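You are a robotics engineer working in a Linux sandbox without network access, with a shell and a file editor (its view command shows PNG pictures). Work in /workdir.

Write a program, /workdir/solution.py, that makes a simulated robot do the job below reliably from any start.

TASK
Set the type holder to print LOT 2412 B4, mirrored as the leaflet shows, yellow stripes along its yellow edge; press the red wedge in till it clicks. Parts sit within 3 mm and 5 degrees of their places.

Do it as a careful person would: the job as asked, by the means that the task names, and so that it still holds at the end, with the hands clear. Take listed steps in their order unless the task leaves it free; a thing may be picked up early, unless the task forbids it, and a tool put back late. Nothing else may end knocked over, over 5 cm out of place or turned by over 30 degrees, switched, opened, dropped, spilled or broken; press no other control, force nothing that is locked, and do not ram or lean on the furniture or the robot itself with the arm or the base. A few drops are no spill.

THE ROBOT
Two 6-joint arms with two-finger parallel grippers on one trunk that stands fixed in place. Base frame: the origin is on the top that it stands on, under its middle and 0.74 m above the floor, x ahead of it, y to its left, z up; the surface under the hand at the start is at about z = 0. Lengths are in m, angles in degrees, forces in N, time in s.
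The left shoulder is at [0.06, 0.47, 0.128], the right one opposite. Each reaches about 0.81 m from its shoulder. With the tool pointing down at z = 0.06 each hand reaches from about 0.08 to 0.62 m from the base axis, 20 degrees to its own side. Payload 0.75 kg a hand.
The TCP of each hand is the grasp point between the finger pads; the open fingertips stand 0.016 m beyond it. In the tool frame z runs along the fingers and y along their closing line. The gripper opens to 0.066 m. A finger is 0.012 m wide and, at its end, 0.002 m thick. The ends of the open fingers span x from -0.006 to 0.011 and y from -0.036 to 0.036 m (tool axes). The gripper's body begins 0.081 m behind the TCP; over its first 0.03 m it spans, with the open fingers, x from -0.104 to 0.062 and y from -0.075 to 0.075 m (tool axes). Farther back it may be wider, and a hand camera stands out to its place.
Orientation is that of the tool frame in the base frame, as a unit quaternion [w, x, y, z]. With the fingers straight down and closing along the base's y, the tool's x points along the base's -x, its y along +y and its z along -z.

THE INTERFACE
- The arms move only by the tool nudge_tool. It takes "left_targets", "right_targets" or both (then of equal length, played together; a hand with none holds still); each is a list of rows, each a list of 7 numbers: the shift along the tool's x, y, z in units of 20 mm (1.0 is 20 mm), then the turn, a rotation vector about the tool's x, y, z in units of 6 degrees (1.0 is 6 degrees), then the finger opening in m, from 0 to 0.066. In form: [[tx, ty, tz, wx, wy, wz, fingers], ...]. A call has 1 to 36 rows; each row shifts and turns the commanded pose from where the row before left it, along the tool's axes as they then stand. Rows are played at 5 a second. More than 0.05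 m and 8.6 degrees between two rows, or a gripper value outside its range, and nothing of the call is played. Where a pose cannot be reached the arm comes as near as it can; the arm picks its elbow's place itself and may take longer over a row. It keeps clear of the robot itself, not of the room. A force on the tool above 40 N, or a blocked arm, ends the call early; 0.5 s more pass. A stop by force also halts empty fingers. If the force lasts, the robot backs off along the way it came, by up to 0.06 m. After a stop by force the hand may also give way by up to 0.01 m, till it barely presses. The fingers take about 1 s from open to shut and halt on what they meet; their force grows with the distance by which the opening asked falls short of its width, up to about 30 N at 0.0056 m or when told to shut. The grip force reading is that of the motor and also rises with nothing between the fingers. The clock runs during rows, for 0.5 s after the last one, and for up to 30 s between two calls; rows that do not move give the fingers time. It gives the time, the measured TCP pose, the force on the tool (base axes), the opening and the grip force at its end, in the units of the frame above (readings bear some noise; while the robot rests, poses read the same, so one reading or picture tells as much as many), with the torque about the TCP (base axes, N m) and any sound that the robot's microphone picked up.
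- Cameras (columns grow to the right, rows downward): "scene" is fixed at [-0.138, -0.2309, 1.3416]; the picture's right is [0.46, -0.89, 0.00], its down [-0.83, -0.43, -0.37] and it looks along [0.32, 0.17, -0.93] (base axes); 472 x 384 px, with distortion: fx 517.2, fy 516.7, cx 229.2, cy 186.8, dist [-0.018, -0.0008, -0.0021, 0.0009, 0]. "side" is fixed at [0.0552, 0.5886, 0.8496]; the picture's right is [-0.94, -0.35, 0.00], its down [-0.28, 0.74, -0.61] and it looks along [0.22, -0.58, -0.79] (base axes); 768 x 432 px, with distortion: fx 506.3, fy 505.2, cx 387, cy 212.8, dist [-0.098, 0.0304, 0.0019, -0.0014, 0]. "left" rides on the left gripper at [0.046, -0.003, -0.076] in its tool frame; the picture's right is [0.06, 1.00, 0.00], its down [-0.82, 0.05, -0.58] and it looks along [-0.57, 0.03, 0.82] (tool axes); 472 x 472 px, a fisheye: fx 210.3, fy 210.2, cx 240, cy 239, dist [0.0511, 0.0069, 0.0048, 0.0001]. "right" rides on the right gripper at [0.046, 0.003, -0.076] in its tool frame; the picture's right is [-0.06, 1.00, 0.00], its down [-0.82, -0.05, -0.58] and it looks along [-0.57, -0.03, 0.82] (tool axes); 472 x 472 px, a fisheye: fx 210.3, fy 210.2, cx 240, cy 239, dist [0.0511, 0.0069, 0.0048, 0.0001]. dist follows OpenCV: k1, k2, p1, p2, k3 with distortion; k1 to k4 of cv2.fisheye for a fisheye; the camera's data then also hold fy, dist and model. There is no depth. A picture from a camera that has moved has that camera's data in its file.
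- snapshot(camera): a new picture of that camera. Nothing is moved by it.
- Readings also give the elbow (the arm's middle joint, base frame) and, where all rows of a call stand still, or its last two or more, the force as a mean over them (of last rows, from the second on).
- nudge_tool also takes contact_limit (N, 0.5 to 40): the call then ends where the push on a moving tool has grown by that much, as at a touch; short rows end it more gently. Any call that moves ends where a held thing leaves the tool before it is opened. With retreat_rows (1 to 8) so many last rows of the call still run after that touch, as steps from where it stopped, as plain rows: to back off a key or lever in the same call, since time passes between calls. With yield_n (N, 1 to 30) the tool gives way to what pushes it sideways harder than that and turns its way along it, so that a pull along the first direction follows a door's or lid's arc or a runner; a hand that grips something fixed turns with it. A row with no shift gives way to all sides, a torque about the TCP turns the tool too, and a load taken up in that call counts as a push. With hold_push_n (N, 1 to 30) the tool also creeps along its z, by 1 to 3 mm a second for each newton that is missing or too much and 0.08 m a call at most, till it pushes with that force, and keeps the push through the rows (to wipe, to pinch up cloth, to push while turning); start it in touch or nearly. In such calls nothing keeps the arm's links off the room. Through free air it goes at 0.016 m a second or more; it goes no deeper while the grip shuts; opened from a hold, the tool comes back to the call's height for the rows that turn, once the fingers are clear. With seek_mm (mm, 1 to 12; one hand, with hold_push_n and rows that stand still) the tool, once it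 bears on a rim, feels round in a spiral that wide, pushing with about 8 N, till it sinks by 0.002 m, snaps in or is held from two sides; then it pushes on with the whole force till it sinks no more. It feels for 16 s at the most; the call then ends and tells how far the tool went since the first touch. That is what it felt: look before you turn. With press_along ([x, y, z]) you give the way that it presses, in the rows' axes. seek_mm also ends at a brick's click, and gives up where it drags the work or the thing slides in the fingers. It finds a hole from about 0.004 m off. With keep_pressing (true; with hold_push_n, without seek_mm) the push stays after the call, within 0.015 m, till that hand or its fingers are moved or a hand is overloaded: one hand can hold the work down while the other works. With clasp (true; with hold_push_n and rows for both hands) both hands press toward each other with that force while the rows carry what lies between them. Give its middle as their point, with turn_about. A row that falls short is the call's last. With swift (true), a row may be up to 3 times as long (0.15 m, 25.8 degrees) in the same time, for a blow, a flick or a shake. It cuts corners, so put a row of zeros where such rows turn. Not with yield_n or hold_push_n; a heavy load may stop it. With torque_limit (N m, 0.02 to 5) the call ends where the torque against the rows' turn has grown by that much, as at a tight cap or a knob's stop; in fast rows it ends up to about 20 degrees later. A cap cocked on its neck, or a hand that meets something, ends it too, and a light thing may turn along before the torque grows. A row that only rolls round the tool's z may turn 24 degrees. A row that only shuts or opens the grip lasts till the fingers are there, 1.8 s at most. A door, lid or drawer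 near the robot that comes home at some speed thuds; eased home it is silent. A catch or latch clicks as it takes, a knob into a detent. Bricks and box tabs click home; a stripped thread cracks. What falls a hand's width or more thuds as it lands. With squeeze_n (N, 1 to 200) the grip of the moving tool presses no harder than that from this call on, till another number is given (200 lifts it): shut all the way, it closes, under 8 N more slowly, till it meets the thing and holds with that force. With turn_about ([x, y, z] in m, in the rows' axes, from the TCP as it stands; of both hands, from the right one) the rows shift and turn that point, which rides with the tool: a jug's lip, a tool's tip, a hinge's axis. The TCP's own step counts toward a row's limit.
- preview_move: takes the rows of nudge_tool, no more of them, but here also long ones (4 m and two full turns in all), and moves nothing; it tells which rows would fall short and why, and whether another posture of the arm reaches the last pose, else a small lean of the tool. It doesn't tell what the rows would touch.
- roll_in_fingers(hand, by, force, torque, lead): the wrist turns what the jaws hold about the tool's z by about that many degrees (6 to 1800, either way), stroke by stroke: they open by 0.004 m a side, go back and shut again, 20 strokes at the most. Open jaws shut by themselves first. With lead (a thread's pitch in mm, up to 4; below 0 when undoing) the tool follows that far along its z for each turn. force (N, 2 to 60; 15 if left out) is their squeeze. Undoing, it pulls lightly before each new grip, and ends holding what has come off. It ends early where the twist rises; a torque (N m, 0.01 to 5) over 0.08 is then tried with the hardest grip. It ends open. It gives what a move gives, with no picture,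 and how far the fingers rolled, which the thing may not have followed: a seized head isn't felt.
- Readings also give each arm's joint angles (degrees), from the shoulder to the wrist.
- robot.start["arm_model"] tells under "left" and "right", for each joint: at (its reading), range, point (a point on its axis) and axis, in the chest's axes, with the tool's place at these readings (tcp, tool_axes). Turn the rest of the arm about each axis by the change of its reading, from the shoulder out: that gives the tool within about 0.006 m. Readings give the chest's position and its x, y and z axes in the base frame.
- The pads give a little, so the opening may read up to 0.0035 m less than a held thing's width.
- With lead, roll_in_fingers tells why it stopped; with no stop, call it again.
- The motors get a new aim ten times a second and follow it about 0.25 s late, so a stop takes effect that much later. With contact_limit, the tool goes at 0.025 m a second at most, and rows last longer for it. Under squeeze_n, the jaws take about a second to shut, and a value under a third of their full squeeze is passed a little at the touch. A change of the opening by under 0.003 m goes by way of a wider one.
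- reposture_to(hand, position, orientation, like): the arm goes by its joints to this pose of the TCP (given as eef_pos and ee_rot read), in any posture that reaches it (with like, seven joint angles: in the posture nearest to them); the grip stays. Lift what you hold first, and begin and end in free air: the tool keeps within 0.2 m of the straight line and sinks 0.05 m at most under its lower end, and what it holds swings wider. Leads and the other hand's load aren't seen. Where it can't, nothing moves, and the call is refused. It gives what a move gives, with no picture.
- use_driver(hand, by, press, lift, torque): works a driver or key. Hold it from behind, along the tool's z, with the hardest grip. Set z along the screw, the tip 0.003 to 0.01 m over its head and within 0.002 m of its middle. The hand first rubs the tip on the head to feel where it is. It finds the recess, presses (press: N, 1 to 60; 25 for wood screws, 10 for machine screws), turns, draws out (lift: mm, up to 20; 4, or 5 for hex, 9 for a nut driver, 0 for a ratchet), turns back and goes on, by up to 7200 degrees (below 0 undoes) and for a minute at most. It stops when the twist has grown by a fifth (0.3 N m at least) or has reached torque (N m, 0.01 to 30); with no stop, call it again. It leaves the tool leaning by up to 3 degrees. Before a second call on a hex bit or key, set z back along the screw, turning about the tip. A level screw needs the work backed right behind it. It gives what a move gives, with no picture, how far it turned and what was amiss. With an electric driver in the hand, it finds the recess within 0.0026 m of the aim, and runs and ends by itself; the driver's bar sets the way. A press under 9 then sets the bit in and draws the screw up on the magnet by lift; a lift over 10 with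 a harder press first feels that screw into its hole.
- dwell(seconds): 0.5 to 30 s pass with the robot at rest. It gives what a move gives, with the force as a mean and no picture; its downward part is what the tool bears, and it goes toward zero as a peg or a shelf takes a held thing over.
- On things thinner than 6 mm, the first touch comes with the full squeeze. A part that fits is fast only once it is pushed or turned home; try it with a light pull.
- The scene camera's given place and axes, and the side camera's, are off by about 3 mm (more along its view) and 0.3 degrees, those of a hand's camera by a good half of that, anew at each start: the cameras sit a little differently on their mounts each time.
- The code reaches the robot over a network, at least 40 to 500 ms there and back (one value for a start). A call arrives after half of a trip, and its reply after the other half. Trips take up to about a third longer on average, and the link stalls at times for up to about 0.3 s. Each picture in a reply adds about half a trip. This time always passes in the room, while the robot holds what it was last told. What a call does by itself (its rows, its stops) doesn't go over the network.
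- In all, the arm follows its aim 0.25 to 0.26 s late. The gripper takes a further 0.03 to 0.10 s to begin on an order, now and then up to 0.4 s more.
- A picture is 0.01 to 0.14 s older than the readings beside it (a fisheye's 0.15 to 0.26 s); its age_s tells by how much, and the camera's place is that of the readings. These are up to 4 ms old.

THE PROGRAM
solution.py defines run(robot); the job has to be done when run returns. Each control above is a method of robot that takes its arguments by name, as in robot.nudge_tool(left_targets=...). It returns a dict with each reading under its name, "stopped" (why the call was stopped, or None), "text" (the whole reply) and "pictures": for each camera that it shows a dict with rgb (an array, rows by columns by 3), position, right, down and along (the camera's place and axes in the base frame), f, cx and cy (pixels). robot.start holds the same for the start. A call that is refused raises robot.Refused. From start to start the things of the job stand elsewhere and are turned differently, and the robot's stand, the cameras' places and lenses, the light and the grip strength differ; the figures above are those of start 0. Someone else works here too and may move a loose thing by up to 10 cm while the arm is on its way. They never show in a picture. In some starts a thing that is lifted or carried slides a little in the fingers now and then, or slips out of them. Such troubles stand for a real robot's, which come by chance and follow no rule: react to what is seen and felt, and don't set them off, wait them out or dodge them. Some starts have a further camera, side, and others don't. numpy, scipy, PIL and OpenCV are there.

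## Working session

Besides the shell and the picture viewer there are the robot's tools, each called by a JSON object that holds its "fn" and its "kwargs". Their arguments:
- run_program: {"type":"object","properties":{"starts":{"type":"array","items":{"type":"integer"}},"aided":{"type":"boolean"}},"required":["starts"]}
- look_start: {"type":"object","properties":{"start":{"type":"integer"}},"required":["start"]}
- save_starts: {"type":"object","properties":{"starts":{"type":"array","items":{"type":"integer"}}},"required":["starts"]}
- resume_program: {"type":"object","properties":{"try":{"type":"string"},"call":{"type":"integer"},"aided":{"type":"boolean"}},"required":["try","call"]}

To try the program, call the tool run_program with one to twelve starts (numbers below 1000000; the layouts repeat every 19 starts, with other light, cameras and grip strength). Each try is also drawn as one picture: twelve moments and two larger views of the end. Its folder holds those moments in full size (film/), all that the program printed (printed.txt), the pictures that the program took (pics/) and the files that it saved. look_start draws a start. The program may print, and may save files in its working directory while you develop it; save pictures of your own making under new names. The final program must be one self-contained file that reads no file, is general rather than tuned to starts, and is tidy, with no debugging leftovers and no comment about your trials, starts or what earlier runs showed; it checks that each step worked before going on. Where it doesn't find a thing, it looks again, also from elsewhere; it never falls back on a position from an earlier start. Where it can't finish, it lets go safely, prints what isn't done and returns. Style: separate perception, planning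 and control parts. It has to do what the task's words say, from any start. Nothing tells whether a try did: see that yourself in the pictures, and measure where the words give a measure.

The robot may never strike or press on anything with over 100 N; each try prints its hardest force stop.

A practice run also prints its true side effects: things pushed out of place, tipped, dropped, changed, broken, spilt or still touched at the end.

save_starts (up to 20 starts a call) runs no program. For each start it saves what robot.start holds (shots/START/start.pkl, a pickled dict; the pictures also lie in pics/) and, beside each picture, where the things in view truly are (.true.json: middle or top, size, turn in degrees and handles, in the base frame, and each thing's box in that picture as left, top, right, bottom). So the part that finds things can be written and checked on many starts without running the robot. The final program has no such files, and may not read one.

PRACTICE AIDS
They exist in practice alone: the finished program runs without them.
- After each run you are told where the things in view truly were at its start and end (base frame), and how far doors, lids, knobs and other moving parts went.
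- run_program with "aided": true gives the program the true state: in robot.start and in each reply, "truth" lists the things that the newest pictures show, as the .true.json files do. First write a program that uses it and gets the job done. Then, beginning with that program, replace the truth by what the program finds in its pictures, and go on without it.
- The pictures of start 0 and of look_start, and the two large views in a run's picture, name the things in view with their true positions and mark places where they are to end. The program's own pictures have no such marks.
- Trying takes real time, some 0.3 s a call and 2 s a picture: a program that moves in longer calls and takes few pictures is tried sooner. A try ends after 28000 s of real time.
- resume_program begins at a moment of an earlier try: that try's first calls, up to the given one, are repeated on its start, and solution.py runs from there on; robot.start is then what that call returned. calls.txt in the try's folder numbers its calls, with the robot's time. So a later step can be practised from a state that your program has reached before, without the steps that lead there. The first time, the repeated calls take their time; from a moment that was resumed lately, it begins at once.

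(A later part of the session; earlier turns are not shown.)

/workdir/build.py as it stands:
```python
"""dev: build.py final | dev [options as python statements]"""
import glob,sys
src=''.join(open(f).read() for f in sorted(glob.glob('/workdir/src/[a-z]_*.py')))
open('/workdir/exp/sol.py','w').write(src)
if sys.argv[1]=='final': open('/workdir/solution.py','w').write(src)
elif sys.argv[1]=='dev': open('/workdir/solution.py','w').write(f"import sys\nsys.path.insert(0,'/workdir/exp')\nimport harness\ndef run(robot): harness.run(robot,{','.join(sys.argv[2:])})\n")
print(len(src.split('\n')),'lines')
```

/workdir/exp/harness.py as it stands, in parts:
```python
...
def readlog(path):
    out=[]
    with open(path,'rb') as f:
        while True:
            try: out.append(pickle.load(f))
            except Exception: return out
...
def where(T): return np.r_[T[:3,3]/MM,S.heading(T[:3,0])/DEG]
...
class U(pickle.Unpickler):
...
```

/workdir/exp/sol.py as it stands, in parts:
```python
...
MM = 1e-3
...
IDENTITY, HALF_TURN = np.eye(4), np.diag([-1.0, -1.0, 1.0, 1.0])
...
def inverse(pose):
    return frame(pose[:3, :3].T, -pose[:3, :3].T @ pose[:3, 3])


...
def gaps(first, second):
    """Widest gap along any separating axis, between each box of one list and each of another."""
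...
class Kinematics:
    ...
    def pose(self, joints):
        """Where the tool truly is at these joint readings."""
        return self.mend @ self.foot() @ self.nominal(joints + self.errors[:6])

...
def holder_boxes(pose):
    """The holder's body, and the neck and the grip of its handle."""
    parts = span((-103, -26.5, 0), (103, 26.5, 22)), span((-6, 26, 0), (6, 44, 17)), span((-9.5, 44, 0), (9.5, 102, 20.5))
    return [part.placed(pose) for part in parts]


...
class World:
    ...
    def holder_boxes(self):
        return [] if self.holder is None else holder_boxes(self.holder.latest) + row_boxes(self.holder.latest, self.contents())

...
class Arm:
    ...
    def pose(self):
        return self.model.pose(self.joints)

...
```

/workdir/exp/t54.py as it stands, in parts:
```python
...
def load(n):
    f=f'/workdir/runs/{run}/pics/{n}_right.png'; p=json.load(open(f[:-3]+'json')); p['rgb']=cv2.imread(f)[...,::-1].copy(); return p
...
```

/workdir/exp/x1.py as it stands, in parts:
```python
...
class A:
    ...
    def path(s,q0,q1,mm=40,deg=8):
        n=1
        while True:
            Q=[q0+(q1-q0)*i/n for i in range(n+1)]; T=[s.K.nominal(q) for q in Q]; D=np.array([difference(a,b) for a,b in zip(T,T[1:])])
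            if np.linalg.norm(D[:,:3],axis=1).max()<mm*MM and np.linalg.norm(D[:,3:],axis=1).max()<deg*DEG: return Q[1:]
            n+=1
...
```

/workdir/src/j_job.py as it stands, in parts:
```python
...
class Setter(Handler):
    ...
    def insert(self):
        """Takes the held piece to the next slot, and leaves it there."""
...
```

```bash
cd /workdir && ls runs/034_start1034/pics/*.png | xargs -n1 basename | tr '\n' ' '; echo; grep snapshot runs/034_start1034/calls.txt | awk '{print $1}' | tr '\n' ' '; head -3 runs/034_start1034/calls.txt
```

```text
000_left.png 000_right.png 000_scene.png 000_side.png 004_left.png 007_left.png 010_left.png 013_left.png 015_left.png 018_left.png 021_left.png 023_left.png 026_left.png 028_left.png 031_left.png 034_left.png 036_left.png 039_left.png 043_right.png 046_right.png 049_right.png 051_right.png 055_right.png 057_right.png 061_right.png 066_right.png 071_right.png 075_right.png 082_right.png 088_right.png 124_left.png 129_left.png 135_left.png 143_left.png 150_right.png 154_right.png 159_right.png 163_right.png 170_right.png 175_right.png 179_right.png 183_right.png 188_right.png 192_right.png 199_right.png 203_right.png 206_right.png 211_right.png 215_right.png 217_right.png 264_right.png 269_right.png 273_right.png 282_right.png 286_right.png 291_right.png 295_right.png 304_right.png 307_right.png 311_right.png 316_right.png 320_right.png 325_right.png 331_right.png 337_right.png 342_right.png 347_right.png 352_right.png 357_right.png 361_right.png 364_right.png 369_right.png 373_right.png 377_right.png 382_right.png 389_right.png 398_left.png 402_left.png 407_left.png 414_left.png 418_right.png 423_right.png 427_right.png 431_right.png 436_right.png 441_right.png 445_right.png 449_right.png 453_right.png 457_right.png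 462_right.png 467_right.png 469_right.png 471_right.png 473_right.png 475_right.png 477_right.png 479_right.png 482_right.png 484_right.png 486_right.png 488_right.png 491_left.png 493_left.png 496_left.png 498_left.png 500_left.png 503_right.png 509_right.png 513_right.png 610_right.png 614_right.png 617_right.png 622_right.png 
3 5 7 9 11 13 15 17 19 21 23 25 27 29 32 34 36 38 40 42 45 49 53 57 63 68 102 107 112 119 125 129 133 137 143 148 151 155 159 163 169 173 176 180 184 186 232 236 240 248 252 256 260 268 271 275 279 283 288 294 299 304 309 313 318 322 325 329 333 337 342 348 357 361 365 372 376 380 384 388 393 398 401 405 409 413 418 422 424 426 428 430 432 434 436 438 440 442 445 447 449 451 453 456 462 465 562 566 569 573 1 6.7 s nudge_tool
2 10.7 s nudge_tool
3 10.8 s snapshot
```

```bash
cd /workdir && python3 build.py dev maxset=5 maxpics=75 upto=5 "patch='/workdir/exp/p1034.py'" && cat solution.py
```

```text
2477 lines
import sys
sys.path.insert(0,'/workdir/exp')
import harness
def run(robot): harness.run(robot,maxset=5,maxpics=75,upto=5,patch='/workdir/exp/p1034.py')
```

{"fn": "resume_program", "kwargs": {"try": "034_start1034", "call": 185, "aided": true}}

```text
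start 1034: the program ran to its end; ended at 750 s after 351 calls; force stops 0; side effects: none; picture: runs/036_start1034/film.png
truly, at the start (base frame, m): type holder middle [0.335, -0.09, 0.011], turned -90.0 degrees; letter l type middle [0.459, -0.462, 0.011], turned -160.0 degrees; letter o type middle [0.164, 0.31, 0.011], turned 61.0 degrees; letter t type middle [0.428, 0.044, 0.011], turned -116.0 degrees; brass space middle [0.239, -0.027, 0.009], turned -69.0 degrees; figure two type middle [0.168, -0.006, 0.011], turned 45.0 degrees; figure four type middle [0.203, -0.1, 0.011], turned -5.0 degrees; figure one type middle [0.529, 0.193, 0.011], turned 38.0 degrees; figure two type middle [0.135, -0.28, 0.011], turned 54.0 degrees; brass space middle [0.147, 0.057, 0.009], turned -16.0 degrees; letter b type middle [0.134, 0.144, 0.011], turned 98.0 degrees; figure four type middle [0.432, -0.086, 0.011], turned -44.0 degrees; lock wedge middle [0.206, -0.161, 0.013], turned -134.0 degrees; figure eight type middle [0.281, 0.105, 0.016], turned -90.0 degrees; figure seven type middle [0.343, 0.145, 0.016], turned -90.0 degrees; type case middle [0.312, 0.165, 0.005], turned -90.0 degrees
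truly, at the end (base frame, m): type holder middle [0.335, -0.09, 0.011], turned -90.0 degrees; letter l type middle [0.297, -0.173, 0.025], turned -90.0 degrees; letter o type middle [0.297, -0.157, 0.025], turned -90.0 degrees; letter t type middle [0.297, -0.141, 0.025], turned -90.0 degrees; brass space middle [0.246, -0.04, 0.005], turned -63.0 degrees; figure two type middle [0.297, -0.112, 0.025], turned -90.0 degrees; figure four type middle [0.203, -0.1, 0.011], turned -5.0 degrees; figure one type middle [0.529, 0.193, 0.011], turned 38.0 degrees; figure two type middle [0.135, -0.28, 0.011], turned 54.0 degrees; brass space middle [0.297, -0.128, 0.023], turned 90.0 degrees; letter b type middle [0.134, 0.144, 0.011], turned 98.0 degrees; figure four type middle [0.432, -0.086, 0.011], turned -44.0 degrees; lock wedge middle [0.206, -0.161, 0.013], turned -134.0 degrees; figure three type middle [0.281, -0.285, 0.016], turned -90.0 degrees; figure eight type middle [0.281, 0.105, 0.016], turned -90.0 degrees; type case middle [0.312, -0.345, 0.005], turned -90.0 degrees
[291] Trying again: no way to move '2'
[318] Trying again: no way to move '2'
[351] STOP upto
[351] end real 551s cpu 83s pics 52
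```

```bash
cd /workdir && cp exp/final_034.py solution.py; grep -v "glide\|permits" runs/036_start1034/trace.txt | cut -c1-260
```

```text
[0 0s] fresh job right [292.9 -16.8 116.5]
[3 325s] look#1 view l [269 -88 137] d=1.7/0.54 2,4,wedge H[291.2 -89.9 0.0 -88.7]
[5 331s] look#2 view l [266 -16 116] d=1.2/0.43 2,wedge,4,7,space:side H[293.0 -90.6 0.0 -89.3]
[7 341s] look#3 view l [292 -46 105] d=1.1/0.39 2,4,space:side,space:side H[293.0 -89.6 0.0 -89.5]
[9 346s] look#4 view l [281 -48 144] d=0.9/0.29 4,wedge,4,space:side H[294.9 -89.8 0.0 -90.0]
[11 350s] look#5 search l [319 353 165] d=2.8/0.55 7
[13 355s] look#6 search l [124 229 165] d=2.8/0.30 B
[15 358s] look#7 search l [415 235 155] d=1.7/0.40 7,1
[17 361s] look#8 search l [470 462 167] d=3.3/0.63 
[19 365s] look#9 search l [205 395 168] d=2.8/0.43 
[21 369s] look#10 search l [164 62 151] d=1.0/0.23 2,4,7,space:side,B,8 H[294.6 -90.0 0.0 -89.8]
[23 373s] look#11 search l [452 102 163] d=1.0/0.24 4,1 H[294.1 -90.0 0.0 -89.6]
[25 380s] look#12 search l [-4 319 161] d=1.8/0.39 
[27 387s] look#13 search l [347 579 156] d=2.6/0.52 
[29 391s] look#14 search l [546 292 167] d=1.8/0.32 1
[31 396s] look#15 search l [239 175 140] d=1.0/0.22 2,7,B,8 H[294.1 -90.0 0.0 -89.7]
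[34 405s] look#16 view r [271 -94 146] d=1.4/0.54 4,wedge,4,space:side H[294.1 -89.1 0.0 -89.6]
[36 411s] look#17 view r [324 -161 119] d=1.1/0.50 wedge,space:side,3 H[295.9 -87.8 0.0 -89.4]
[38 421s] look#18 view r [266 -149 90] d=1.0/0.37 wedge,4,8,3,None:end H[296.3 -87.6 0.0 -89.4]
[40 428s] look#19 view r [286 -133 145] d=0.9/0.26 2,4,4,space:side H[300.6 -85.9 0.0 -89.0]
[42 432s] look#20 search r [353 -432 165] d=2.6/0.65 
[44 435s] look#21 search r [149 -294 165] d=1.5/0.22 wedge,3,2 H[301.5 -85.8 0.0 -88.7]
[44 435s] surveyed 2(171,-5,0) 4(436,-79,-1) wedge(211,-158,1) 4(208,-97,1) 7(343,150,5) space:side(249,-37,0) space:side(266,-69,2) B(134,145,1) 1(528,201,-1) 8(281,108,4) 3(289,-281,4) None:end(337,-99,2) 2(142,-279,2) missing ['space'] trays [array([308.0, 
[44 435s] == advance 3 [0.0 0.0 0.0] real 146s cpu 36s
[62 435s] pick space:side [266.2 -68.9 2.4 99.2] right lean 0 swing 0 open 27 cost 8.7 -> [140.0 -100.0 0.0 -150.0] tilt 0
[65 458s] look#22 as_pla r [258 -70 44] d=0.6/0.24 space:side H[301.4 -85.1 0.0 -88.9]
[69 463s] look#23 as_pla r [257 -69 20] d=0.5/0.21 space:side H[301.6 -84.7 0.0 -88.9]
[72 467s] look#24 as_pla r [258 -70 22] d=0.5/0.21 space:side H[301.6 -84.5 0.0 -88.9]
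[73 468s]    fingers 0 -> 16.7
[73 468s] forget space:side [268.3 -68.2 3.4 99.0]
[74 471s] PUT_DOWN [140.0 -100.0 0.0 -150.0]
[76 478s] look#25 put_do r [145 -110 86] d=0.7/0.23 2,4,space:side H[300.6 -84.9 0.0 -88.8] load seat[10.2 -0.6 19.3] p0 inH[13.1 -161.5 67.1 -60.9] err[-5.9 -2.5 -4.0] tilt 0/90 SLIDE
[81 486s]    fingers 27 -> 26.8
[83 488s] look#26 put_do r [147 -108 86] d=0.6/0.21 2,space:side,space:side H[300.3 -85.0 0.0 -88.8]
[83 488s] == advance 3 [0.0 0.0 0.0] real 203s cpu 44s
[122 488s] pick space:side [141.3 -100.0 1.6 30.5] right lean 34 swing 0 open 42 cost 5.6 -> [143.8 -97.8 8.3 30.0] tilt 68
[125 510s] look#27 as_pla r [145 -98 49] d=0.5/0.21 wedge,4,space:side
[129 514s] look#28 as_pla r [145 -99 22] d=0.5/0.20 wedge,4,space:side
[130 516s]    fingers 0 -> 26.6
[130 516s] forget space:side [141.8 -100.5 0.5 31.0]
[131 518s] PUT_DOWN [143.8 -97.8 8.3 30.0]
[133 522s] look#29 put_do r [128 -107 87] d=0.6/0.20 2,wedge,4,space:side,B,8 H[299.9 -85.3 0.0 -89.0] load seat[8.6 -0.1 19.5] p-34 inH[9.7 -156.5 76.1 117.5] err[-0.1 0.6 -0.1] tilt 68/22 SLIDE
[139 532s]    fingers 37 -> 36.7
[141 534s] look#30 put_do r [126 -107 88] d=0.6/0.18 2,wedge,4,space:side,B,8,space:side H[299.8 -85.2 0.0 -89.0]
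[141 534s] == advance 3 [0.0 0.0 0.0] real 256s cpu 52s
[184 534s] pick space:side [144.4 -97.3 1.3 30.5] right lean 34 swing 0 open 42 cost 5.8 -> [143.8 -97.8 8.3 30.0] tilt 68
[187 551s] look#31 as_pla r [148 -95 46] d=0.5/0.18 wedge,4,space:side
[191 555s] look#32 as_pla r [148 -94 21] d=0.5/0.18 wedge,4,space:side
[192 557s]    fingers 0 -> 26.8
[192 557s] forget space:side [145.0 -97.2 0.5 30.9]
[193 559s] PUT_DOWN [143.8 -97.8 8.3 30.0]
[195 563s] look#33 put_do r [129 -108 88] d=0.5/0.17 2,wedge,4,space:side,B,8,3 H[299.7 -85.3 0.0 -89.1] load seat[7.3 -0.0 19.8] p-34 inH[11.3 -155.7 75.8 118.7] err[0.5 1.3 -0.4] tilt 69/22 SLIDE
[202 574s]    fingers 37 -> 36.7
[204 576s] look#34 put_do r [130 -107 87] d=0.5/0.16 2,wedge,4,space:side,B,8,3,space H[299.7 -85.3 0.0 -89.0]
[204 576s] == advance 3 [0.0 0.0 0.0] real 318s cpu 60s
[242 576s] pick space [137.4 -101.5 0.4 29.4] right lean 0 swing 0 open 42 cost 1.6 -> slot
[245 590s] look#35 as_pla r [133 -105 51] d=0.5/0.15 2,wedge,4,space
[249 595s] look#36 as_pla r [132 -104 25] d=0.5/0.15 wedge,4,space
[250 597s]    fingers 0 -> 26.8
[250 597s] forget space [137.9 -101.3 0.3 30.4]
[253 604s] look#37 look_a r [300 -114 81] d=0.5/0.17 wedge,4,8 H[299.7 -85.2 0.0 -89.1] load seat[6.8 0.0 24.0] p-0 inH[35.6 -0.2 56.9 0.5] err[0.5 0.9 -0.0] tilt 1/1
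[253 604s]    row +++ [-0.5 -2.0 -3.0]
[257 609s] look#38 look_a r [300 -108 53] d=0.4/0.16 wedge,4,8 H[299.7 -85.2 -0.0 -89.0] load seat[6.6 -0.1 24.7] p0 inH[29.6 -0.2 28.3 -0.1] err[-0.3 0.8 0.4] tilt 0/1
[257 609s]    row +++ [-0.5 -2.0 -3.0]
[262 616s] look#39 look_a r [300 -115 40] d=0.4/0.16 wedge H[299.6 -85.1 -0.0 -89.0] load seat[6.5 0.1 24.7] p-0 inH[36.3 -0.1 15.8 0.1] err[0.3 0.9 -0.1] tilt 0/0
[262 616s]    row +++ [-0.5 -1.5 -1.5]
[265 621s]    fingers 37 -> 36.7
[266 623s] == advance 4 [-0.5 -1.5 -1.5 -2.8] real 391s cpu 68s
[267 623s] look#40 check_ r [300 -114 86] d=0.4/0.15 wedge,4 H[299.7 -85.3 -0.0 -89.1]
[267 623s]    row ++++ [-0.5 -1.5 -1.0 -2.8]
[291 623s] forget 2 [140.4 -278.1 1.6 55.2]
[291 623s] forget 2 [169.7 -4.3 -0.0 46.1]
[291 623s] PRINT Trying again: no way to move '2'
[291 623s] == advance 4 [-0.5 -1.5 -1.0 -2.8] real 402s cpu 69s
[294 636s] look#41 view l [280 -83 75] d=0.5/0.18 4,wedge,4,space:side H[299.6 -85.3 -0.0 -89.1]
[298 649s] look#42 view r [385 -98 88] d=0.5/0.16 4,wedge,4 H[299.8 -85.2 -0.0 -89.1]
[300 656s] look#43 view r [271 -104 84] d=0.5/0.16 4,wedge,4,space:side H[299.7 -85.2 -0.0 -89.2]
[303 666s] look#44 view l [301 -42 68] d=0.5/0.17 4,space:side H[299.5 -85.2 -0.0 -89.2]
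[303 666s] drag plan None:end [334.8 -99.0 2.1 -0.5] (np.float64(-6.627659475243938), array([22.4, -22.8, 0.0]), np.float64(0.0)) cpu 74
[307 677s] look#45 drag r [339 -103 78] d=0.4/0.16 4,space:side,3 H[299.7 -85.3 -0.0 -89.1]
[308 680s]    fingers 0 -> 0.0
[318 696s] forget None:end [334.9 -99.0 2.1 -0.5]
[318 696s] PRINT Trying again: no way to move '2'
[318 696s] == advance 4 [-0.5 -1.5 -1.0 -2.8] real 480s cpu 75s
[320 699s] look#46 search r [363 -139 160] d=0.5/0.16 4,wedge,4,space:side H[299.7 -85.3 -0.0 -89.2]
[322 706s] look#47 search r [238 41 159] d=0.5/0.14 4,7,space:side,B,8,2 H[299.6 -85.1 -0.0 -89.1]
[324 706s] pick 2 [170.3 -4.6 1.6 46.9] right lean 0 swing 0 open 42 cost 0.0 -> slot
[327 714s] look#48 as_pla r [168 -5 53] d=0.5/0.15 space:side,2 H[299.8 -85.4 -0.0 -89.0]
[332 720s] look#49 as_pla r [167 -7 26] d=0.5/0.15 space:side,2
[334 721s]    fingers 0 -> 26.8
[334 721s] forget 2 [169.7 -3.9 0.1 46.4]
[337 728s] look#50 look_a r [299 -98 85] d=0.4/0.14 4,wedge,4,8 H[299.8 -85.2 -0.0 -89.1] load seat[4.1 0.0 26.0] p0 inH[17.4 -1.0 59.4 0.4] err[0.4 1.0 0.4] tilt 0/0
[337 728s]    row ++++ [-0.5 -1.5 -1.0 -2.8]
[341 733s] look#51 look_a r [301 -99 56] d=0.4/0.14 wedge,4,8 H[299.7 -85.2 -0.0 -89.0] load seat[4.0 0.2 26.2] p0 inH[17.6 0.9 29.8 -0.3] err[0.7 0.9 -0.2] tilt 0/0
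[341 733s]    row ++++ [-0.5 -1.5 -1.0 -2.8]
[346 741s] look#52 look_a r [300 -106 41] d=0.4/0.14 wedge,4,8 H[299.6 -85.2 -0.0 -89.0] load seat[4.1 0.1 26.3] p1 inH[24.6 -0.3 15.1 -0.3] err[0.7 0.7 0.1] tilt 0/0
[346 741s]    row +++? [-0.5 -0.5 -0.5 -2.8]
[350 748s]    fingers 37 -> 36.5
[351 750s] == advance 5 [-0.5 -0.5 -0.5 -2.7 -2.7] real 551s cpu 83s
[351 750s] PRINT STOP upto
[351 750s] PRINT end real 551s cpu 83s pics 52
```

```bash
cd /workdir && cat src/h_plan.py | sed -n 1,330p
```

```text
# ---------------------------------------------------------------- planning

DOWN = np.diag([-1.0, 1.0, -1.0])
TRAVEL = 0.085
SIDE_GAP = 4 * MM
ENTERED = RIM - 2.3 * MM
SPARES = 14 * MM, 8 * MM
TIP_HEIGHTS = {"type": 11 * MM, "space": 10 * MM, "wedge": 14 * MM}
TABLE_TOP = span((-300, -900, -100), (900, 900, 0))
HAND_BODY = [span((-108, -79, -115), (66, 79, -77)), span((-139, -39, -165), (-60, 39, -107)),
             span((-58, -58, -240), (58, 58, -111)), span((22, -24, -100), (74, 24, -66))]
FINGER = [((-1.5, 0, 12), (9, 4, 15.5)), ((-3.5, 0, 7), (10, 6.5, 12)), ((-7, 0, -2), (11, 10.5, 7)),
          ((-13, 0, -18), (13, 18, -2)), ((-21, 0, -40), (16, 28, -18)), ((-32, 0, -81), (22, 43, -40))]
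FLANKS = np.vstack([np.linspace((-1, 0, 15.5), (-10.5, 0, -2), 18), np.linspace((8.5, 0, 15.5), (11.5, 0, -2), 18)]) * MM


def hand_boxes(opening):
    aside = Y * opening / 2 / MM
    sides = (1, -1, 1), (1, 1, 1)
    return HAND_BODY + [span((low + aside) * side, (high + aside) * side) for low, high in FINGER for side in sides]


def raised(pose):
    return moved(pose, Z * max(TRAVEL - pose[2, 3], 0))


def off_table(pose, opening):
    """The tool pose, lifted as far as keeps the fingers off the table."""
    return moved(pose, Z * max(1.5 * MM - min(box.placed(pose).corners()[:, 2].min() for box in hand_boxes(opening)), 0))


@dataclass
class Grip:
    """The tool's pose in a piece's frame, the finger opening before it shuts, and how awkward it is.

    With a `swing` the fingers come at the piece askew, and turn it square as they shut.
    """
    tool: np.ndarray
    width: float
    opening: float
    cost: float
    swing: float = 0.0

    def on(self, pose):
        return pose @ flat_frame(0, 0, 0, self.swing) @ self.tool


def grip_on(form, yaw, pitch, aside=0.0, spare=SPARES[0], swing=0.0):
    """A grip from above, closing along the form's y at yaw 0. A positive pitch leans the hand along the turned x."""
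    tips = TIP_HEIGHTS[form.kind] if form.rest == "upright" else max(3.5 * MM, form.size[2] / 2 - 4 * MM)
    pad = aside + Z * (tips + 3.5 * MM * np.cos(pitch) + 5 * MM * abs(np.sin(pitch)))
    rotation = turn(Z * yaw) @ turn(Y * pitch) @ DOWN
    width, askew = (np.abs(turn(Z * angle) @ rotation[:, 1]) @ form.size + 0.4 * MM for angle in (0, swing))
    cost = abs(pitch) / (12 * DEG) + (spare < 12 * MM) + abs(swing) / (10 * DEG)
    squares = abs(swing) < np.arccos(width / np.linalg.norm(form.size[:2] + 0.4 * MM)) - 12 * DEG
    return Grip(frame(rotation, pad - rotation @ PAD), width, askew + spare, cost if squares else np.inf, swing)


def channel_grips(form):
    """Grips across the channel, set back from the face that the piece turns to the row so as to keep off its neighbour."""
    for yaw, pitch in itertools.product((0, np.pi), np.radians([0, -12, 12, -24, 24])):
        x, _, z = apply(grip_on(form, yaw, pitch).tool, FLANKS).T
        overhang = x[z < 22 * MM].max() - form.size[0] / 2
        back = np.clip(overhang + 1 * MM, 0, form.size[0] / 4)
        grip = grip_on(form, yaw, pitch, -back * X)
        yield replace(grip, cost=grip.cost + max(overhang - back, 0) / (2 * MM) + 0.7 * (yaw == 0))


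@dataclass
class Transfer:
    """One pick and place. `goal` is the piece's pose on the table, or with `slotted` its turn in the holder."""
    model: Kinematics
    thing: Thing
    grip: Grip
    goal: np.ndarray
    slotted: bool
    cost: float


def cheapest(options, cost=lambda option: option.cost):
    best = min(options, key=cost, default=None)
    return best if best is not None and cost(best) < np.inf else None


class Planner:
    """Chooses grips, places, viewpoints and routes that keep the arm clear of everything known."""

    def __init__(self, world, permits):
        """`permits` holds for each arm's model a test of whether the robot would follow a list of joint angles."""
        self.world, self.models, self.permits, self.failures = world, list(permits), permits, []

    def obstacles(self, without=None, holder=True):
        rims = [Box(tray.pose @ frame(None, sign * axis * (tray.half - 3 * MM)), np.where(axis, 4 * MM, tray.half))
                for tray in self.world.trays for axis in (X, Y) for sign in (-1, 1)]
        pieces = [thing.box for thing in self.world.pieces if thing is not without]
        fixtures = [Box(box.pose, box.half + 4 * MM) for box in self.world.fixtures()]
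        return [TABLE_TOP] + fixtures + rims + pieces + (self.world.holder_boxes() if holder else [])

    @staticmethod
    def clearance(model, joints, boxes, obstacles):
        """The least gap between the obstacles and the forearm or the boxes that ride on the tool."""
        pose = model.pose(joints)
        elbow, wrist = model.elbow(joints), apply(pose, -model.HAND * Z)
        along = unit(wrist - elbow)
        level = unit(np.cross(Z, along))
        axes = np.array([along, level, np.cross(along, level)]).T
        forearm = Box(frame(axes, (elbow + wrist) / 2), np.array([0.15, 0.04, 0.04]))
        return gaps([box.placed(pose) for box in boxes] + [forearm], obstacles).min()

    def misgiving(self, model, *postures):
        """The cost of postures near which this arm has failed before."""
        return 4 * sum(failed is model and np.abs(postures - joints).max(1).min() < 8 * DEG for failed, joints in self.failures)

    @staticmethod
    def tucked(model, joints):
        """The arm drawn in over the table, with its first and last joints left as they are."""
        drawn_in = model.joints_for(frame(DOWN, model.shoulder * (1, 1, 0) + (0.29, 0, 0.12)))
        return np.r_[joints[0], drawn_in[1:5], joints[5]]

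    def stance(self, model, pose, opening, obstacles):
        """The cost of going straight down to a tool pose; infinite where that cannot be done."""
        high = model.joints_for(raised(pose))
        low = None if high is None else model.joints_for(pose)
        if low is None or np.abs(high - low).max() > 35 * DEG:
            return np.inf
        boxes = hand_boxes(opening)
        gap = self.clearance(model, low, boxes, obstacles)
        if gap < 1 * MM:
            return np.inf
        if pose[0, 3] < 0.3 and self.clearance(model, low, boxes, POLE + ARM_FEET) < 0.028:
            if not self.permits[model]([self.tucked(model, high), high, low + 0.06 * (low - high)]):
                return np.inf
        intrusion = max(0, -self.clearance(model, low, boxes, CORNERS)) if pose[0, 3] > 0.4 else 0
        stretch = np.linalg.norm(apply(raised(pose), -model.HAND * Z) - model.shoulder)
        tight = max(0, 6 - gap / MM) / 2 + intrusion / (4 * MM)
        return tight + max(0, stretch - 0.575) / 0.012 + 2 * (abs(low[5]) > 163 * DEG) + self.misgiving(model, low, high)

    def slot_pose(self, x, y=0.0, z=FLOOR):
        return self.world.holder.latest @ frame(None, (x, y, z))

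    def slot_grips(self, form):
        """The ways of holding a piece in which an arm can set it into the next slot: (cost, model, grip, turn)."""
        obstacles, options = self.obstacles(holder=False), []
        poses = [self.slot_pose(self.world.entry(gap)) for gap in (0, SIDE_GAP)]
        for model, grip in itertools.product(self.models, channel_grips(form)):
            cost = max(self.stance(model, pose @ grip.tool, grip.opening, obstacles) for pose in poses)
            for turned in (IDENTITY, HALF_TURN)[:2 - form.directed] if cost < np.inf else ():
                options.append((cost + grip.cost, model, replace(grip, tool=turned @ grip.tool), turned))
        return sorted(options, key=lambda option: option[0])

    def stray_grip(self, x, opening):
        """The best arm and grip with which to reach for something at this place in the channel, or None."""
        obstacles, pose = self.obstacles(holder=False), self.slot_pose(x)
        return cheapest(itertools.product(self.models, channel_grips(FORMS["type"][0])),
                        lambda way: way[1].cost + self.stance(way[0], way[1].on(pose), opening, obstacles))

    def direct(self, thing, pose, slot_grips):
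        """The best way to take an upright piece from a pose straight to its slot, or None."""
        obstacles, best = self.obstacles(thing), None
        for cost, model, grip, turned in slot_grips:
            for narrowing in (0, 6 * MM) if best is None or cost < best.cost else ():
                total = cost + narrowing / (4 * MM) + self.stance(model, pose @ grip.tool, grip.opening - narrowing, obstacles)
                if total < (np.inf if best is None else best.cost):
                    best = Transfer(model, thing, replace(grip, opening=grip.opening - narrowing), turned, True, total)
        return best

    def picks(self, thing, pose, grips):
        """Those of the grips in which an arm can pick a piece up, best first: (cost, model, grip)."""
        obstacles = self.obstacles(thing)
        options = [(grip.cost + self.stance(model, grip.on(pose), grip.opening, obstacles), model, grip)
                   for model in self.models for grip in grips if grip.cost < np.inf]
        return sorted((option for option in options if option[0] < np.inf), key=lambda option: option[0])

    def any_picks(self, thing):
        """The picks from all four sides; in a tight corner also those that come askew and take the piece by its near part."""
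        form, yaws = thing.form, np.arange(4) * np.pi / 2
        square = itertools.product(yaws, np.radians([0, -12, 12, -24, 24, -34, 34, 44]), SPARES)
        picks = self.picks(thing, thing.latest, [grip_on(form, yaw, pitch, 0, spare) for yaw, pitch, spare in square])
        if not picks or picks[0][0] > 7:
            askew = itertools.product(yaws, np.radians([0, 20, 34, 44, 54]), np.radians([-45, -30, -15, 0, 15, 30, 45]))
            grips = [grip_on(form, yaw, pitch, 0.2 * form.size * turn(Z * yaw)[:, 0], 9 * MM, swing)
                     for yaw, pitch, swing in askew]
            picks = sorted(picks + self.picks(thing, thing.latest, grips), key=lambda option: option[0])
        return picks

    def drag(self, thing):
        """The best way to slide a piece out of a corner under the shut fingertips: (cost, model, tool, shift), or None."""
        form, pose, obstacles, options = thing.form, thing.latest, self.obstacles(thing), []
        for way in [turn(Z * angle) @ X for angle in np.arange(16) * np.pi / 8]:
            shift = pose[:3, :3] @ way * 0.032
            room = gaps([form.box(moved(pose, shift * share)) for share in np.linspace(0, 1, 5)], obstacles[1:])
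            if (room < np.minimum(room[0], 0) - 1 * MM).any() or room[-1].min() < room[0].min() + 5 * MM:
                continue
            for model, yaw, pitch in itertools.product(self.models, np.arange(8) * np.pi / 4, np.radians([0, 18, 36])):
                rotation = turn(Z * yaw) @ turn(Y * pitch) @ DOWN
                tool = frame(rotation, 2 * form.middle + 0.15 * form.size * way - rotation @ (PAD + 3.5 * MM * Z))
                cost = sum(self.stance(model, moved(pose @ tool, shift * share), 0, obstacles) for share in (0, 1))
                options.append((cost + pitch / (12 * DEG) - room[-1].min() / (3 * MM), model, tool, shift))
        return cheapest(options, lambda option: option[0])

    def free_spots(self, thing, near):
        """Places on the bare table with room round them, the nearest to a point first."""
        spots = np.array([(x, y, 0) for x in np.arange(0.1, 0.46, 0.02) for y in np.arange(-0.4, 0.41, 0.02)])
        x, y, _ = spots.T
        spots = spots[(np.hypot(x, y) > 0.15) & (np.hypot(x - 0.06, np.abs(y) - 0.47) > 0.2)]
        discs = [Box(frame(None, spot + 0.015 * Z), np.array([0.02, 0.02, 0.005])) for spot in spots]
        room = gaps(discs, self.obstacles(thing)[1:] + [Box(tray.pose, tray.half + 0.02 * Z) for tray in self.world.trays]).min(1)
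        cost = np.linalg.norm((spots - near)[:, :2], axis=1) + 4 * np.maximum(0.035 - room, 0)
        cost += 0.15 * np.array([self.world.unseen[ground_distance(spot) < 0.03].any() for spot in spots])
        cost += 0.15 * sum(np.linalg.norm((spots - place)[:, :2], axis=1) < 0.045 for place in self.world.shunned)
        chosen = []
        for index in np.argsort(cost):
            if room[index] > 0.012 and all(np.linalg.norm(spots[index] - spot) > 0.035 for spot in chosen):
                chosen.append(spots[index])
        return chosen[:40]

    def set_down(self, thing, picks, near, sequel, tilt=IDENTITY):
        """The best way to put a piece on the table, tilted so, where the cost `sequel(pose)` of what follows is finite."""
        obstacles, best = self.obstacles(thing), None
        tilt = moved(tilt, -apply(tilt, thing.form.middle) * (1, 1, 0))
        tilt = moved(tilt, -Z * thing.form.box(tilt).corners()[:, 2].min())
        for rank, spot in enumerate(self.free_spots(thing, near) if picks else ()):
            if best is not None and (rank > 5 or best.cost < picks[0][0] + 0.3 * rank + 1):
                break
            for yaw in np.arange(12) * 30 * DEG:
                pose = flat_frame(*spot, yaw)
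                way = cheapest(Transfer(model, thing, grip, pose @ tilt, False,
                                        cost + self.stance(model, pose @ tilt @ grip.tool, grip.opening, obstacles))
                               for cost, model, grip in picks[:3])
                if way is not None and (best is None or way.cost + 0.3 * rank < best.cost):
                    way.cost += 0.3 * rank + sequel(pose)
                    best = cheapest(filter(None, [best, way]))
        return best

    def rolls(self, thing, pose):
        """The picks from which a lying piece can be tipped onto its next face, with the hand leaning to its top."""
        ways = itertools.product((0, np.pi), np.radians([45, 34]), SPARES)
        return self.picks(thing, pose, [grip_on(thing.form, yaw, pitch * np.cos(yaw), 0, spare) for yaw, pitch, spare in ways])

    def next_transfer(self, thing):
        """The next pick and place that brings a piece nearer to its slot, or None."""
        form, pose = thing.form, thing.latest
        slot_grips = self.slot_grips(FORMS[form.kind][0])
        if not slot_grips:
            return None
        middle = np.array([0.27, 0.08 * np.sign(slot_grips[0][1].shoulder[1]), 0])

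        def slot_cost(spot):
            transfer = self.direct(thing, spot, slot_grips[:6])
            return np.inf if transfer is None else transfer.cost

        def roll_cost(spot):
            return min((cost for cost, _, _ in self.rolls(thing, spot)), default=np.inf)

        if form.rest == "upright":
            options, sequel = [self.direct(thing, pose, slot_grips)], slot_cost
        else:
            options, sequel = [], roll_cost
            for cost, model, grip in self.rolls(thing, pose):
                for angle in (79, 68) if not any(options) else ():
                    near = (pose[:3, 3] + model.shoulder * (1, 1, 0) + 0.35 * unit(middle - model.shoulder * (1, 1, 0))) / 2
                    pick = cost + (79 - angle) / 5, model, grip
                    options.append(self.set_down(thing, [pick], near, lambda spot: 0, frame(turn(-Y * angle * DEG))))
        best = cheapest(filter(None, options))
        if best is None or best.cost > (4.5 if form.rest == "upright" else 9):
            relay = self.set_down(thing, self.any_picks(thing), middle, sequel)
            if relay is not None and (best is None or relay.cost + 2.5 < best.cost):
                return relay
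        return best

    def viewpoint(self, models, point, aim, appeal=lambda camera: 0, boxes=hand_boxes(0.066)):
        """The model and joints that put a point at `aim` in the tool frame, from a side not yet looked from; or None."""
        obstacles, options = self.obstacles() + CORNERS, []
        for model, yaw, lean in itertools.product(models, np.arange(12) * 30 * DEG, np.radians([0, 14, 28])):
            rotation = turn(unit(np.cross(point - model.shoulder, Z)) * lean) @ turn(Z * yaw) @ DOWN
            pose = frame(rotation, point - rotation @ aim)
            joints = model.joints_for(pose) if pose[2, 3] > TRAVEL - 0.01 else None
            if joints is not None:
                camera = pose @ model.mount
                steps = np.array([difference(view.pose, camera) for view in self.world.views] + [np.ones(6)])
                familiar = np.exp(-((steps / np.repeat([0.08, 50 * DEG], 3)) ** 2).sum(1)).sum()
                cost = 2 * familiar + lean + 0.25 * abs(joints[5]) + self.misgiving(model, joints) - appeal(camera)
                options.append((cost, model, joints))
        for _, model, joints in sorted(options, key=lambda option: option[0]):
            if self.clearance(model, joints, boxes, obstacles) > 0.02:
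                return model, joints
        return None

    def search_view(self, model, wanted):
        """Joints from which most of the wanted ground (weights) shows, and the point aimed at. The joints may be None."""
        weights = np.exp(-((GROUND[:, None] - GROUND[wanted > 0]) ** 2).sum(-1) / 0.12 ** 2) @ wanted[wanted > 0]
        point = GROUND[np.argmax(weights * (wanted > 0))]

        def coverage(camera):
            x, y, z = apply(model.mount @ inverse(camera), GROUND).T - model.mount[:3, 3:]
            return 3 * wanted[(np.abs(x) < 0.4 * z) & (np.abs(y) < 0.75 * z)].sum() / weights.max()

        choice = self.viewpoint([model], point, np.array([0.046, 0, 0.15]), coverage)
        return choice and choice[1], point

    def parking(self, model):
        return model.joints_for(frame(DOWN, model.shoulder * (1, 1, 0) + (0.27, 0, 0.17)))

    def route(self, model, start, goal, boxes):
        """Joint angles to pass through on the way to a goal, or None. A detour backs away, swings over and comes in."""
        obstacles = self.obstacles() + CORNERS
        least = min(self.clearance(model, joints, boxes, obstacles) for joints in (start, goal)) - 2 * MM

        def free(a, b):
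            shares = sorted(np.linspace(0, 1, int(np.abs(b - a).max() / (4 * DEG)) + 2), key=lambda share: abs(share - 0.5))
            return all(self.clearance(model, a + (b - a) * share, boxes, obstacles) >= min(margin, least) for share in shares)

        def exits(joints):
            shifts = [turn(Z * angle) @ (reach, 0, 0.02) for angle in np.arange(6) * 60 * DEG for reach in (0.07, 0.14)]
            stops = [self.tucked(model, joints)] + [model.joints_for(moved(model.pose(joints), shift)) for shift in shifts]
            return [joints] + [stop for stop in stops if stop is not None and abs(stop[5] - joints[5]) < 1 and free(joints, stop)]

        for margin in 12 * MM, 6 * MM:
            if free(start, goal):
                return [goal]
            ways = [np.array([start, first, last, goal]) for first, last in itertools.product(exits(start), exits(goal))]
            for way in sorted(ways, key=lambda way: np.abs(np.diff(way[:, :3], axis=0)).sum()):
                if free(way[1], way[2]):
                    return [stop for before, stop in zip(way, way[1:]) if (stop != before).any()]
        return None
```

```bash
cd /workdir && python3 - <<'E'
import sys; sys.path.insert(0,'exp')
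import harness as h
log=h.readlog('runs/036_start1034/log.pkl')
for i in range(266,294):
    n,kw,r=log[i]
    print(i,n,list(kw),len(list(kw.values())[0]) if n!='snapshot' else '', r['text'][:230].replace('\n',' | ') if n=='preview_move' else '')
E
```

```text
266 nudge_tool ['right_targets'] 7 
267 snapshot ['camera']  
268 preview_move ['left_targets'] 16 every row is in reach
269 preview_move ['left_targets'] 16 every row is in reach
270 preview_move ['left_targets'] 16 every row is in reach
271 preview_move ['left_targets'] 16 every row is in reach
272 preview_move ['left_targets'] 14 every row is in reach
273 preview_move ['left_targets'] 14 every row is in reach
274 preview_move ['left_targets'] 11 every row is in reach
275 preview_move ['left_targets'] 11 every row is in reach
276 preview_move ['left_targets'] 11 every row is in reach
277 preview_move ['left_targets'] 11 every row is in reach
278 preview_move ['left_targets'] 9 every row is in reach
279 preview_move ['left_targets'] 9 every row is in reach
280 preview_move ['right_targets'] 9 every row is in reach
281 preview_move ['right_targets'] 9 every row is in reach
282 preview_move ['right_targets'] 8 every row is in reach
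283 preview_move ['right_targets'] 8 every row is in reach
284 preview_move ['right_targets'] 8 every row is in reach
285 preview_move ['right_targets'] 8 every row is in reach
286 preview_move ['right_targets'] 13 every row is in reach
287 preview_move ['right_targets'] 13 every row is in reach
288 preview_move ['right_targets'] 12 every row is in reach
289 preview_move ['right_targets'] 12 every row is in reach
290 preview_move ['right_targets'] 18 every row is in reach
291 preview_move ['right_targets'] 18 every row is in reach
292 nudge_tool ['right_targets'] 14 
293 nudge_tool ['left_targets'] 22 
```

```bash
cd /workdir && cat > exp/t55.py <<'E'
import sys; sys.path.insert(0,'/workdir/exp')
import harness as h, sol as S, numpy as np, cv2
from sol import *
log=h.readlog('runs/036_start1034/log.pkl')
h.R=None
job=h.U(open('runs/036_start1034/ck266.pkl','rb')).load()
w=job.world
ph=[t for t in w.pieces if t.label is None][0]
print(ph.form.kind,ph.form.rest,h.where(ph.latest),ph.clarity,ph.faced,ph.misses, 'inH',h.where(inverse(w.holder.latest)@ph.latest))
print('gaps to holder',gaps([ph.box],w.holder_boxes())/MM)
for b in holder_boxes(IDENTITY): print(b.pose[:3,3]/MM,b.half/MM)
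ims=[]
for n in 38,307:
    im=log[n][2]['pictures']['right']['rgb'][...,::-1].copy(); ims.append(cv2.resize(im,None,fx=1.5,fy=1.5))
cv2.imwrite('v/a.png',np.hstack(ims))
E
python3 exp/t55.py; grep -n "def find_pieces" -A48 src/e_find.py; grep -n "def plainly_shown" -A12 src/*.py
```

```text
146:def find_pieces(view, screens=(), tracked=()):
147-    """All loose pieces that the picture shows, given some that were found where they were expected."""
148-    settled = [sighting.form.box(sighting.pose) for sighting in tracked if sighting.merit > 0.95]
149-    found = [examine(view, point, kinds, screens) for point, kinds in blobs(view, screens)
150-             if not any(box.hides(view.eye, point, 5 * MM) for box in settled)]
151-    kept = []
152-    for sighting in sorted(filter(None, found + list(tracked)), key=lambda item: -item.merit):
153-        if all(apart(sighting.pose, other.pose) > 0.016 for other in kept):
154-            kept.append(sighting)
155-    return kept
156-
157-
158-def plainly_shown(view, box, screens):
159-    """Whether a piece in this box could hardly be overlooked."""
160-    ray = box.pose[:3, 3] - view.eye
161-    distance = np.linalg.norm(ray)
162-    if distance > 0.29 or -ray[2] < 0.75 * distance or not view.shows(box.corners(), None, screens).all():
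163-        return False
164-    return view.burnt(view.pixels(Box(box.pose, box.half + 8 * MM * (X + Y)).corners())).mean() < 0.5
165-
166-
167-def find_load(view, form, seen, mount, screens):
168-    """The piece between the fingers, which may have slid or swung from where it was last seen; or None."""
169-    axes, downward = np.abs((mount @ seen)[:3, :3].T), (view.pose @ seen)[2, :3] ** 2
170-    doubt = np.r_[(axes @ [0.3, 1, 0.25] + 2.5 * downward) * MM, axes @ [0.3, 0.7, 0.5] * DEG]
171-    return fit_edges(view, form, view.pose @ seen, doubt, 6, screens)
172-
173-
174-def check_slot(view, label, pose, screens):
175-    """Whether the named piece stands upright near this pose in the holder (None if hidden), and its shift along the row."""
176-    form = upright_form(label)
177-    face = pose @ frame(None, 2 * form.middle)
178-    top = apply(face, np.array(list(itertools.product((-0.2, 0, 0.2), (-0.3, 0, 0.3), [0]))) * form.size)
179-    ray = view.eye - face[:3, 3]
180-    if ray[2] < 0.65 * np.linalg.norm(ray) or not view.shows(top, None, screens).all():
181-        return None, 0
182-    if form.kind == "type":
183-        reading = read_face(view, face, (3.5, 1))
184-        if reading is None:
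185-            return None, 0
186-        glyph = GLYPHS.index(label)
187-        score, shift = reading[0][glyph], reading[1][glyph]
188-        right = score > max(0.7, reading[0].max() - 0.03) and striped(view, face @ frame(None, shift))
189-        return right, shift[0] * right
190-    tints = view.sample(view.pixels(top))
191-    yellow, red = np.median(tints[:, 1:] / brightness(tints)[:, None], 0)
192-    return (red > 0.5 if form.kind == "wedge" else yellow > 0.12 or np.median(brightness(tints)) > 230), 0
193-
194-
src/e_find.py:158:def plainly_shown(view, box, screens):
src/e_find.py-159-    """Whether a piece in this box could hardly be overlooked."""
src/e_find.py-160-    ray = box.pose[:3, 3] - view.eye
src/e_find.py-161-    distance = np.linalg.norm(ray)
src/e_find.py-162-    if distance > 0.29 or -ray[2] < 0.75 * distance or not view.shows(box.corners(), None, screens).all():
src/e_find.py-163-        return False
src/e_find.py-164-    return view.burnt(view.pixels(Box(box.pose, box.half + 8 * MM * (X + Y)).corners())).mean() < 0.5
src/e_find.py-165-
src/e_find.py-166-
src/e_find.py-167-def find_load(view, form, seen, mount, screens):
src/e_find.py-168-    """The piece between the fingers, which may have slid or swung from where it was last seen; or None."""
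src/e_find.py-169-    axes, downward = np.abs((mount @ seen)[:3, :3].T), (view.pose @ seen)[2, :3] ** 2
src/e_find.py-170-    doubt = np.r_[(axes @ [0.3, 1, 0.25] + 2.5 * downward) * MM, axes @ [0.3, 0.7, 0.5] * DEG]Traceback (most recent call last):
  File "/workdir/exp/t55.py", line 9, in <module>
    print(ph.form.kind,ph.form.rest,h.where(ph.latest),ph.clarity,ph.faced,ph.misses, 'inH',h.where(inverse(w.holder.latest)@ph.latest))
    ~~~~~^^^^^^^^^^^^^^^^^^^^^^^^^^^^^^^^^^^^^^^^^^^^^^^^^^^^^^^^^^^^^^^^^^^^^^^^^^^^^^^^^^^^^^^^^^^^^^^^^^^^^^^^^^^^^^^^^^^^^^^^^^^^^^^
  File "/workdir/exp/harness.py", line 51, in echo
    say('PRINT',*a)
    ~~~^^^^^^^^^^^^
  File "/workdir/exp/harness.py", line 49, in say
    def say(*a): print(f'[{R.n} {R.t:.0f}s]',*a,flush=True,file=OUT)
                           ^^^
AttributeError: 'NoneType' object has no attribute 'n'
```

View /workdir/v/a.png

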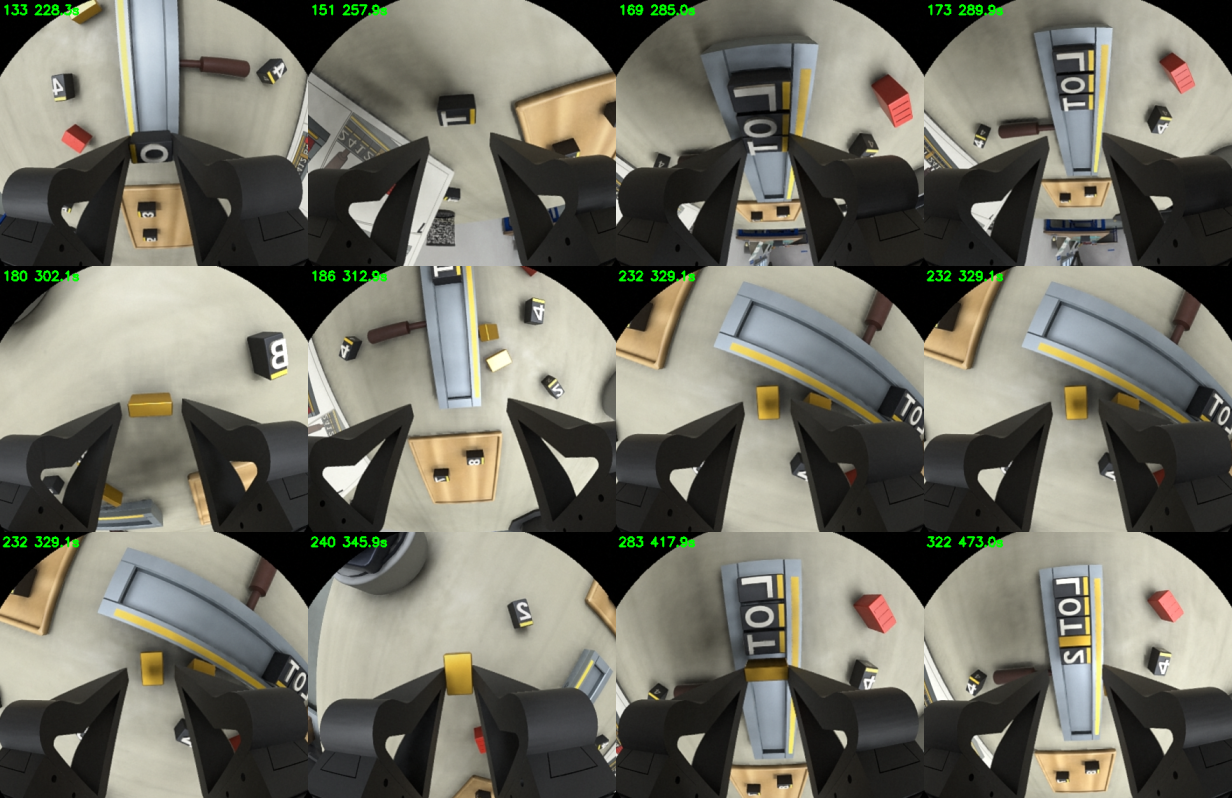

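```bash
cd /workdir && sed -i 's/^h.R=None/import builtins; print=builtins.print/' exp/t55.py && python3 exp/t55.py; grep -n "def examine" -B40 -A30 src/e_find.py
```

```text
type end [334.8 -99.1 2.1 -0.5] 3.3035259789566864 False 0 inH [14.5 35.0 2.1 88.6]
gaps to holder [[-1.9 0.5 -1.4 52.9 35.9 19.9 11.0]]
[0.0 0.0 11.0] [103.0 26.5 11.0]
[0.0 35.0 8.5] [6.0 9.0 8.5]
[0.0 73.0 10.2] [9.5 29.0 10.2]
85-    sighting.faced = abs(slant) > 0.38 and len(flank) > 0.9 * len(grid)
86-    if sighting.faced and (np.percentile(flank[:, YELLOW], 95) > ground + 0.15) != (slant > 0):
87-        sighting.turn_round()
88-
89-
90-def striped(view, face):
91-    """Whether a type's face is yellower at its foot than at its head."""
92-    points = np.array([[(x, y, 0) for x in (-4, 0, 4)] for y in (STRIPE_Y, 3, 9)]) * MM
93-    tints = view.sample(view.pixels(apply(face, points)))
94-    yellow = (tints[..., YELLOW] / brightness(tints)).mean(1)
95-    return yellow[0] > yellow[1:].mean() + 0.04
96-
97-
98-def confirm(view, form, guess, screens):
99-    """The piece of this form that the picture shows near a guessed pose, or None."""
100-    sighting = fit_edges(view, form, guess, placing_doubt(view, guess[:3, 3]), screens=screens)
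101-    if sighting is not None:
102-        identify(view, sighting, screens)
103-    return sighting if sighting is not None and sighting.merit > 0 else None
104-
105-
106-def track(view, form, pose, screens):
107-    """A known piece where it is expected, or None. Close up, clear edges will do, even against a ground darker than it."""
108-    distance = float(np.linalg.norm(pose[:3, 3] - view.eye))
109-    wide, close, best = round(4 * MM * view.focal[0] / distance), distance < 0.17, None
110-    for edges, reach in [(form, 3)] + [(form, wide)] * (wide > 3) + [(form.on_any_ground, wide)] * close:
111-        if best is not None and (edges is not form or best.merit > 0.75 and best.weakest > 0.4):
112-            break
113-        sighting = fit_edges(view, edges, pose, placing_doubt(view, pose[:3, 3]), reach, screens)
114-        if sighting is not None:
115-            sighting.form = form
116-            identify(view, sighting, screens)
117-            clear = sighting.support > 0.6 and sighting.weakest > 0.25 if form.rest == "upright" else sighting.support > 0.55
118-            if not sighting.merit and close and clear and edges is form:
119-                sighting.merit = sighting.support
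120-            if sighting.merit > (best.merit if best else 0):
121-                best = sighting
122-    return best
123-
124-
125:def examine(view, point, kinds, screens=(), level=1 * MM):
126-    """The piece of one of these kinds that best explains the picture at a point, or None."""
127-    foot = view.eye + (point - view.eye) * (view.eye[2] - level - 0.011) / (view.eye[2] - point[2])
128-    foot[2] = level
129-    found = []
130-    for score, guess in coarse_faces(view, foot, 17 * MM) if "type" in kinds else ():
131-        found.append(confirm(view, FORMS["type"][0], guess, screens) if score > 0.5 else None)
132-    if not any(sighting and sighting.reading.max() > 0.85 for sighting in found):
133-        forms = [form for kind in kinds for form in FORMS[kind]]
134-        guesses = sorted(zip(coarse_poses(view, forms, foot, 12 * MM, 1.25 * MM, screens), forms), key=lambda item: -item[0][0])
135-        for rank, ((score, guess), form) in enumerate(guesses):
136-            if score > 0.3 and (rank < 3 or form.rest == "upright"):
137-                found += [confirm(view, form, guess @ turned, screens) for turned in (IDENTITY, HALF_TURN)[:1 + form.directed]]
138-    best = max(filter(None, found), key=lambda item: item.merit, default=None)
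139-    if best is None or best.merit < 0.6:
140-        return None
141-    box = best.form.box(best.pose)
142-    beside_screen = screens and view.shows(box.corners()).all() and gaps([box], screens).min() > -5.5 * MM
143-    return best if best.shown > 0.85 or beside_screen else None
144-
145-
146-def find_pieces(view, screens=(), tracked=()):
147-    """All loose pieces that the picture shows, given some that were found where they were expected."""
148-    settled = [sighting.form.box(sighting.pose) for sighting in tracked if sighting.merit > 0.95]
149-    found = [examine(view, point, kinds, screens) for point, kinds in blobs(view, screens)
150-             if not any(box.hides(view.eye, point, 5 * MM) for box in settled)]
151-    kept = []
152-    for sighting in sorted(filter(None, found + list(tracked)), key=lambda item: -item.merit):
153-        if all(apart(sighting.pose, other.pose) > 0.016 for other in kept):
154-            kept.append(sighting)
155-    return kept
```

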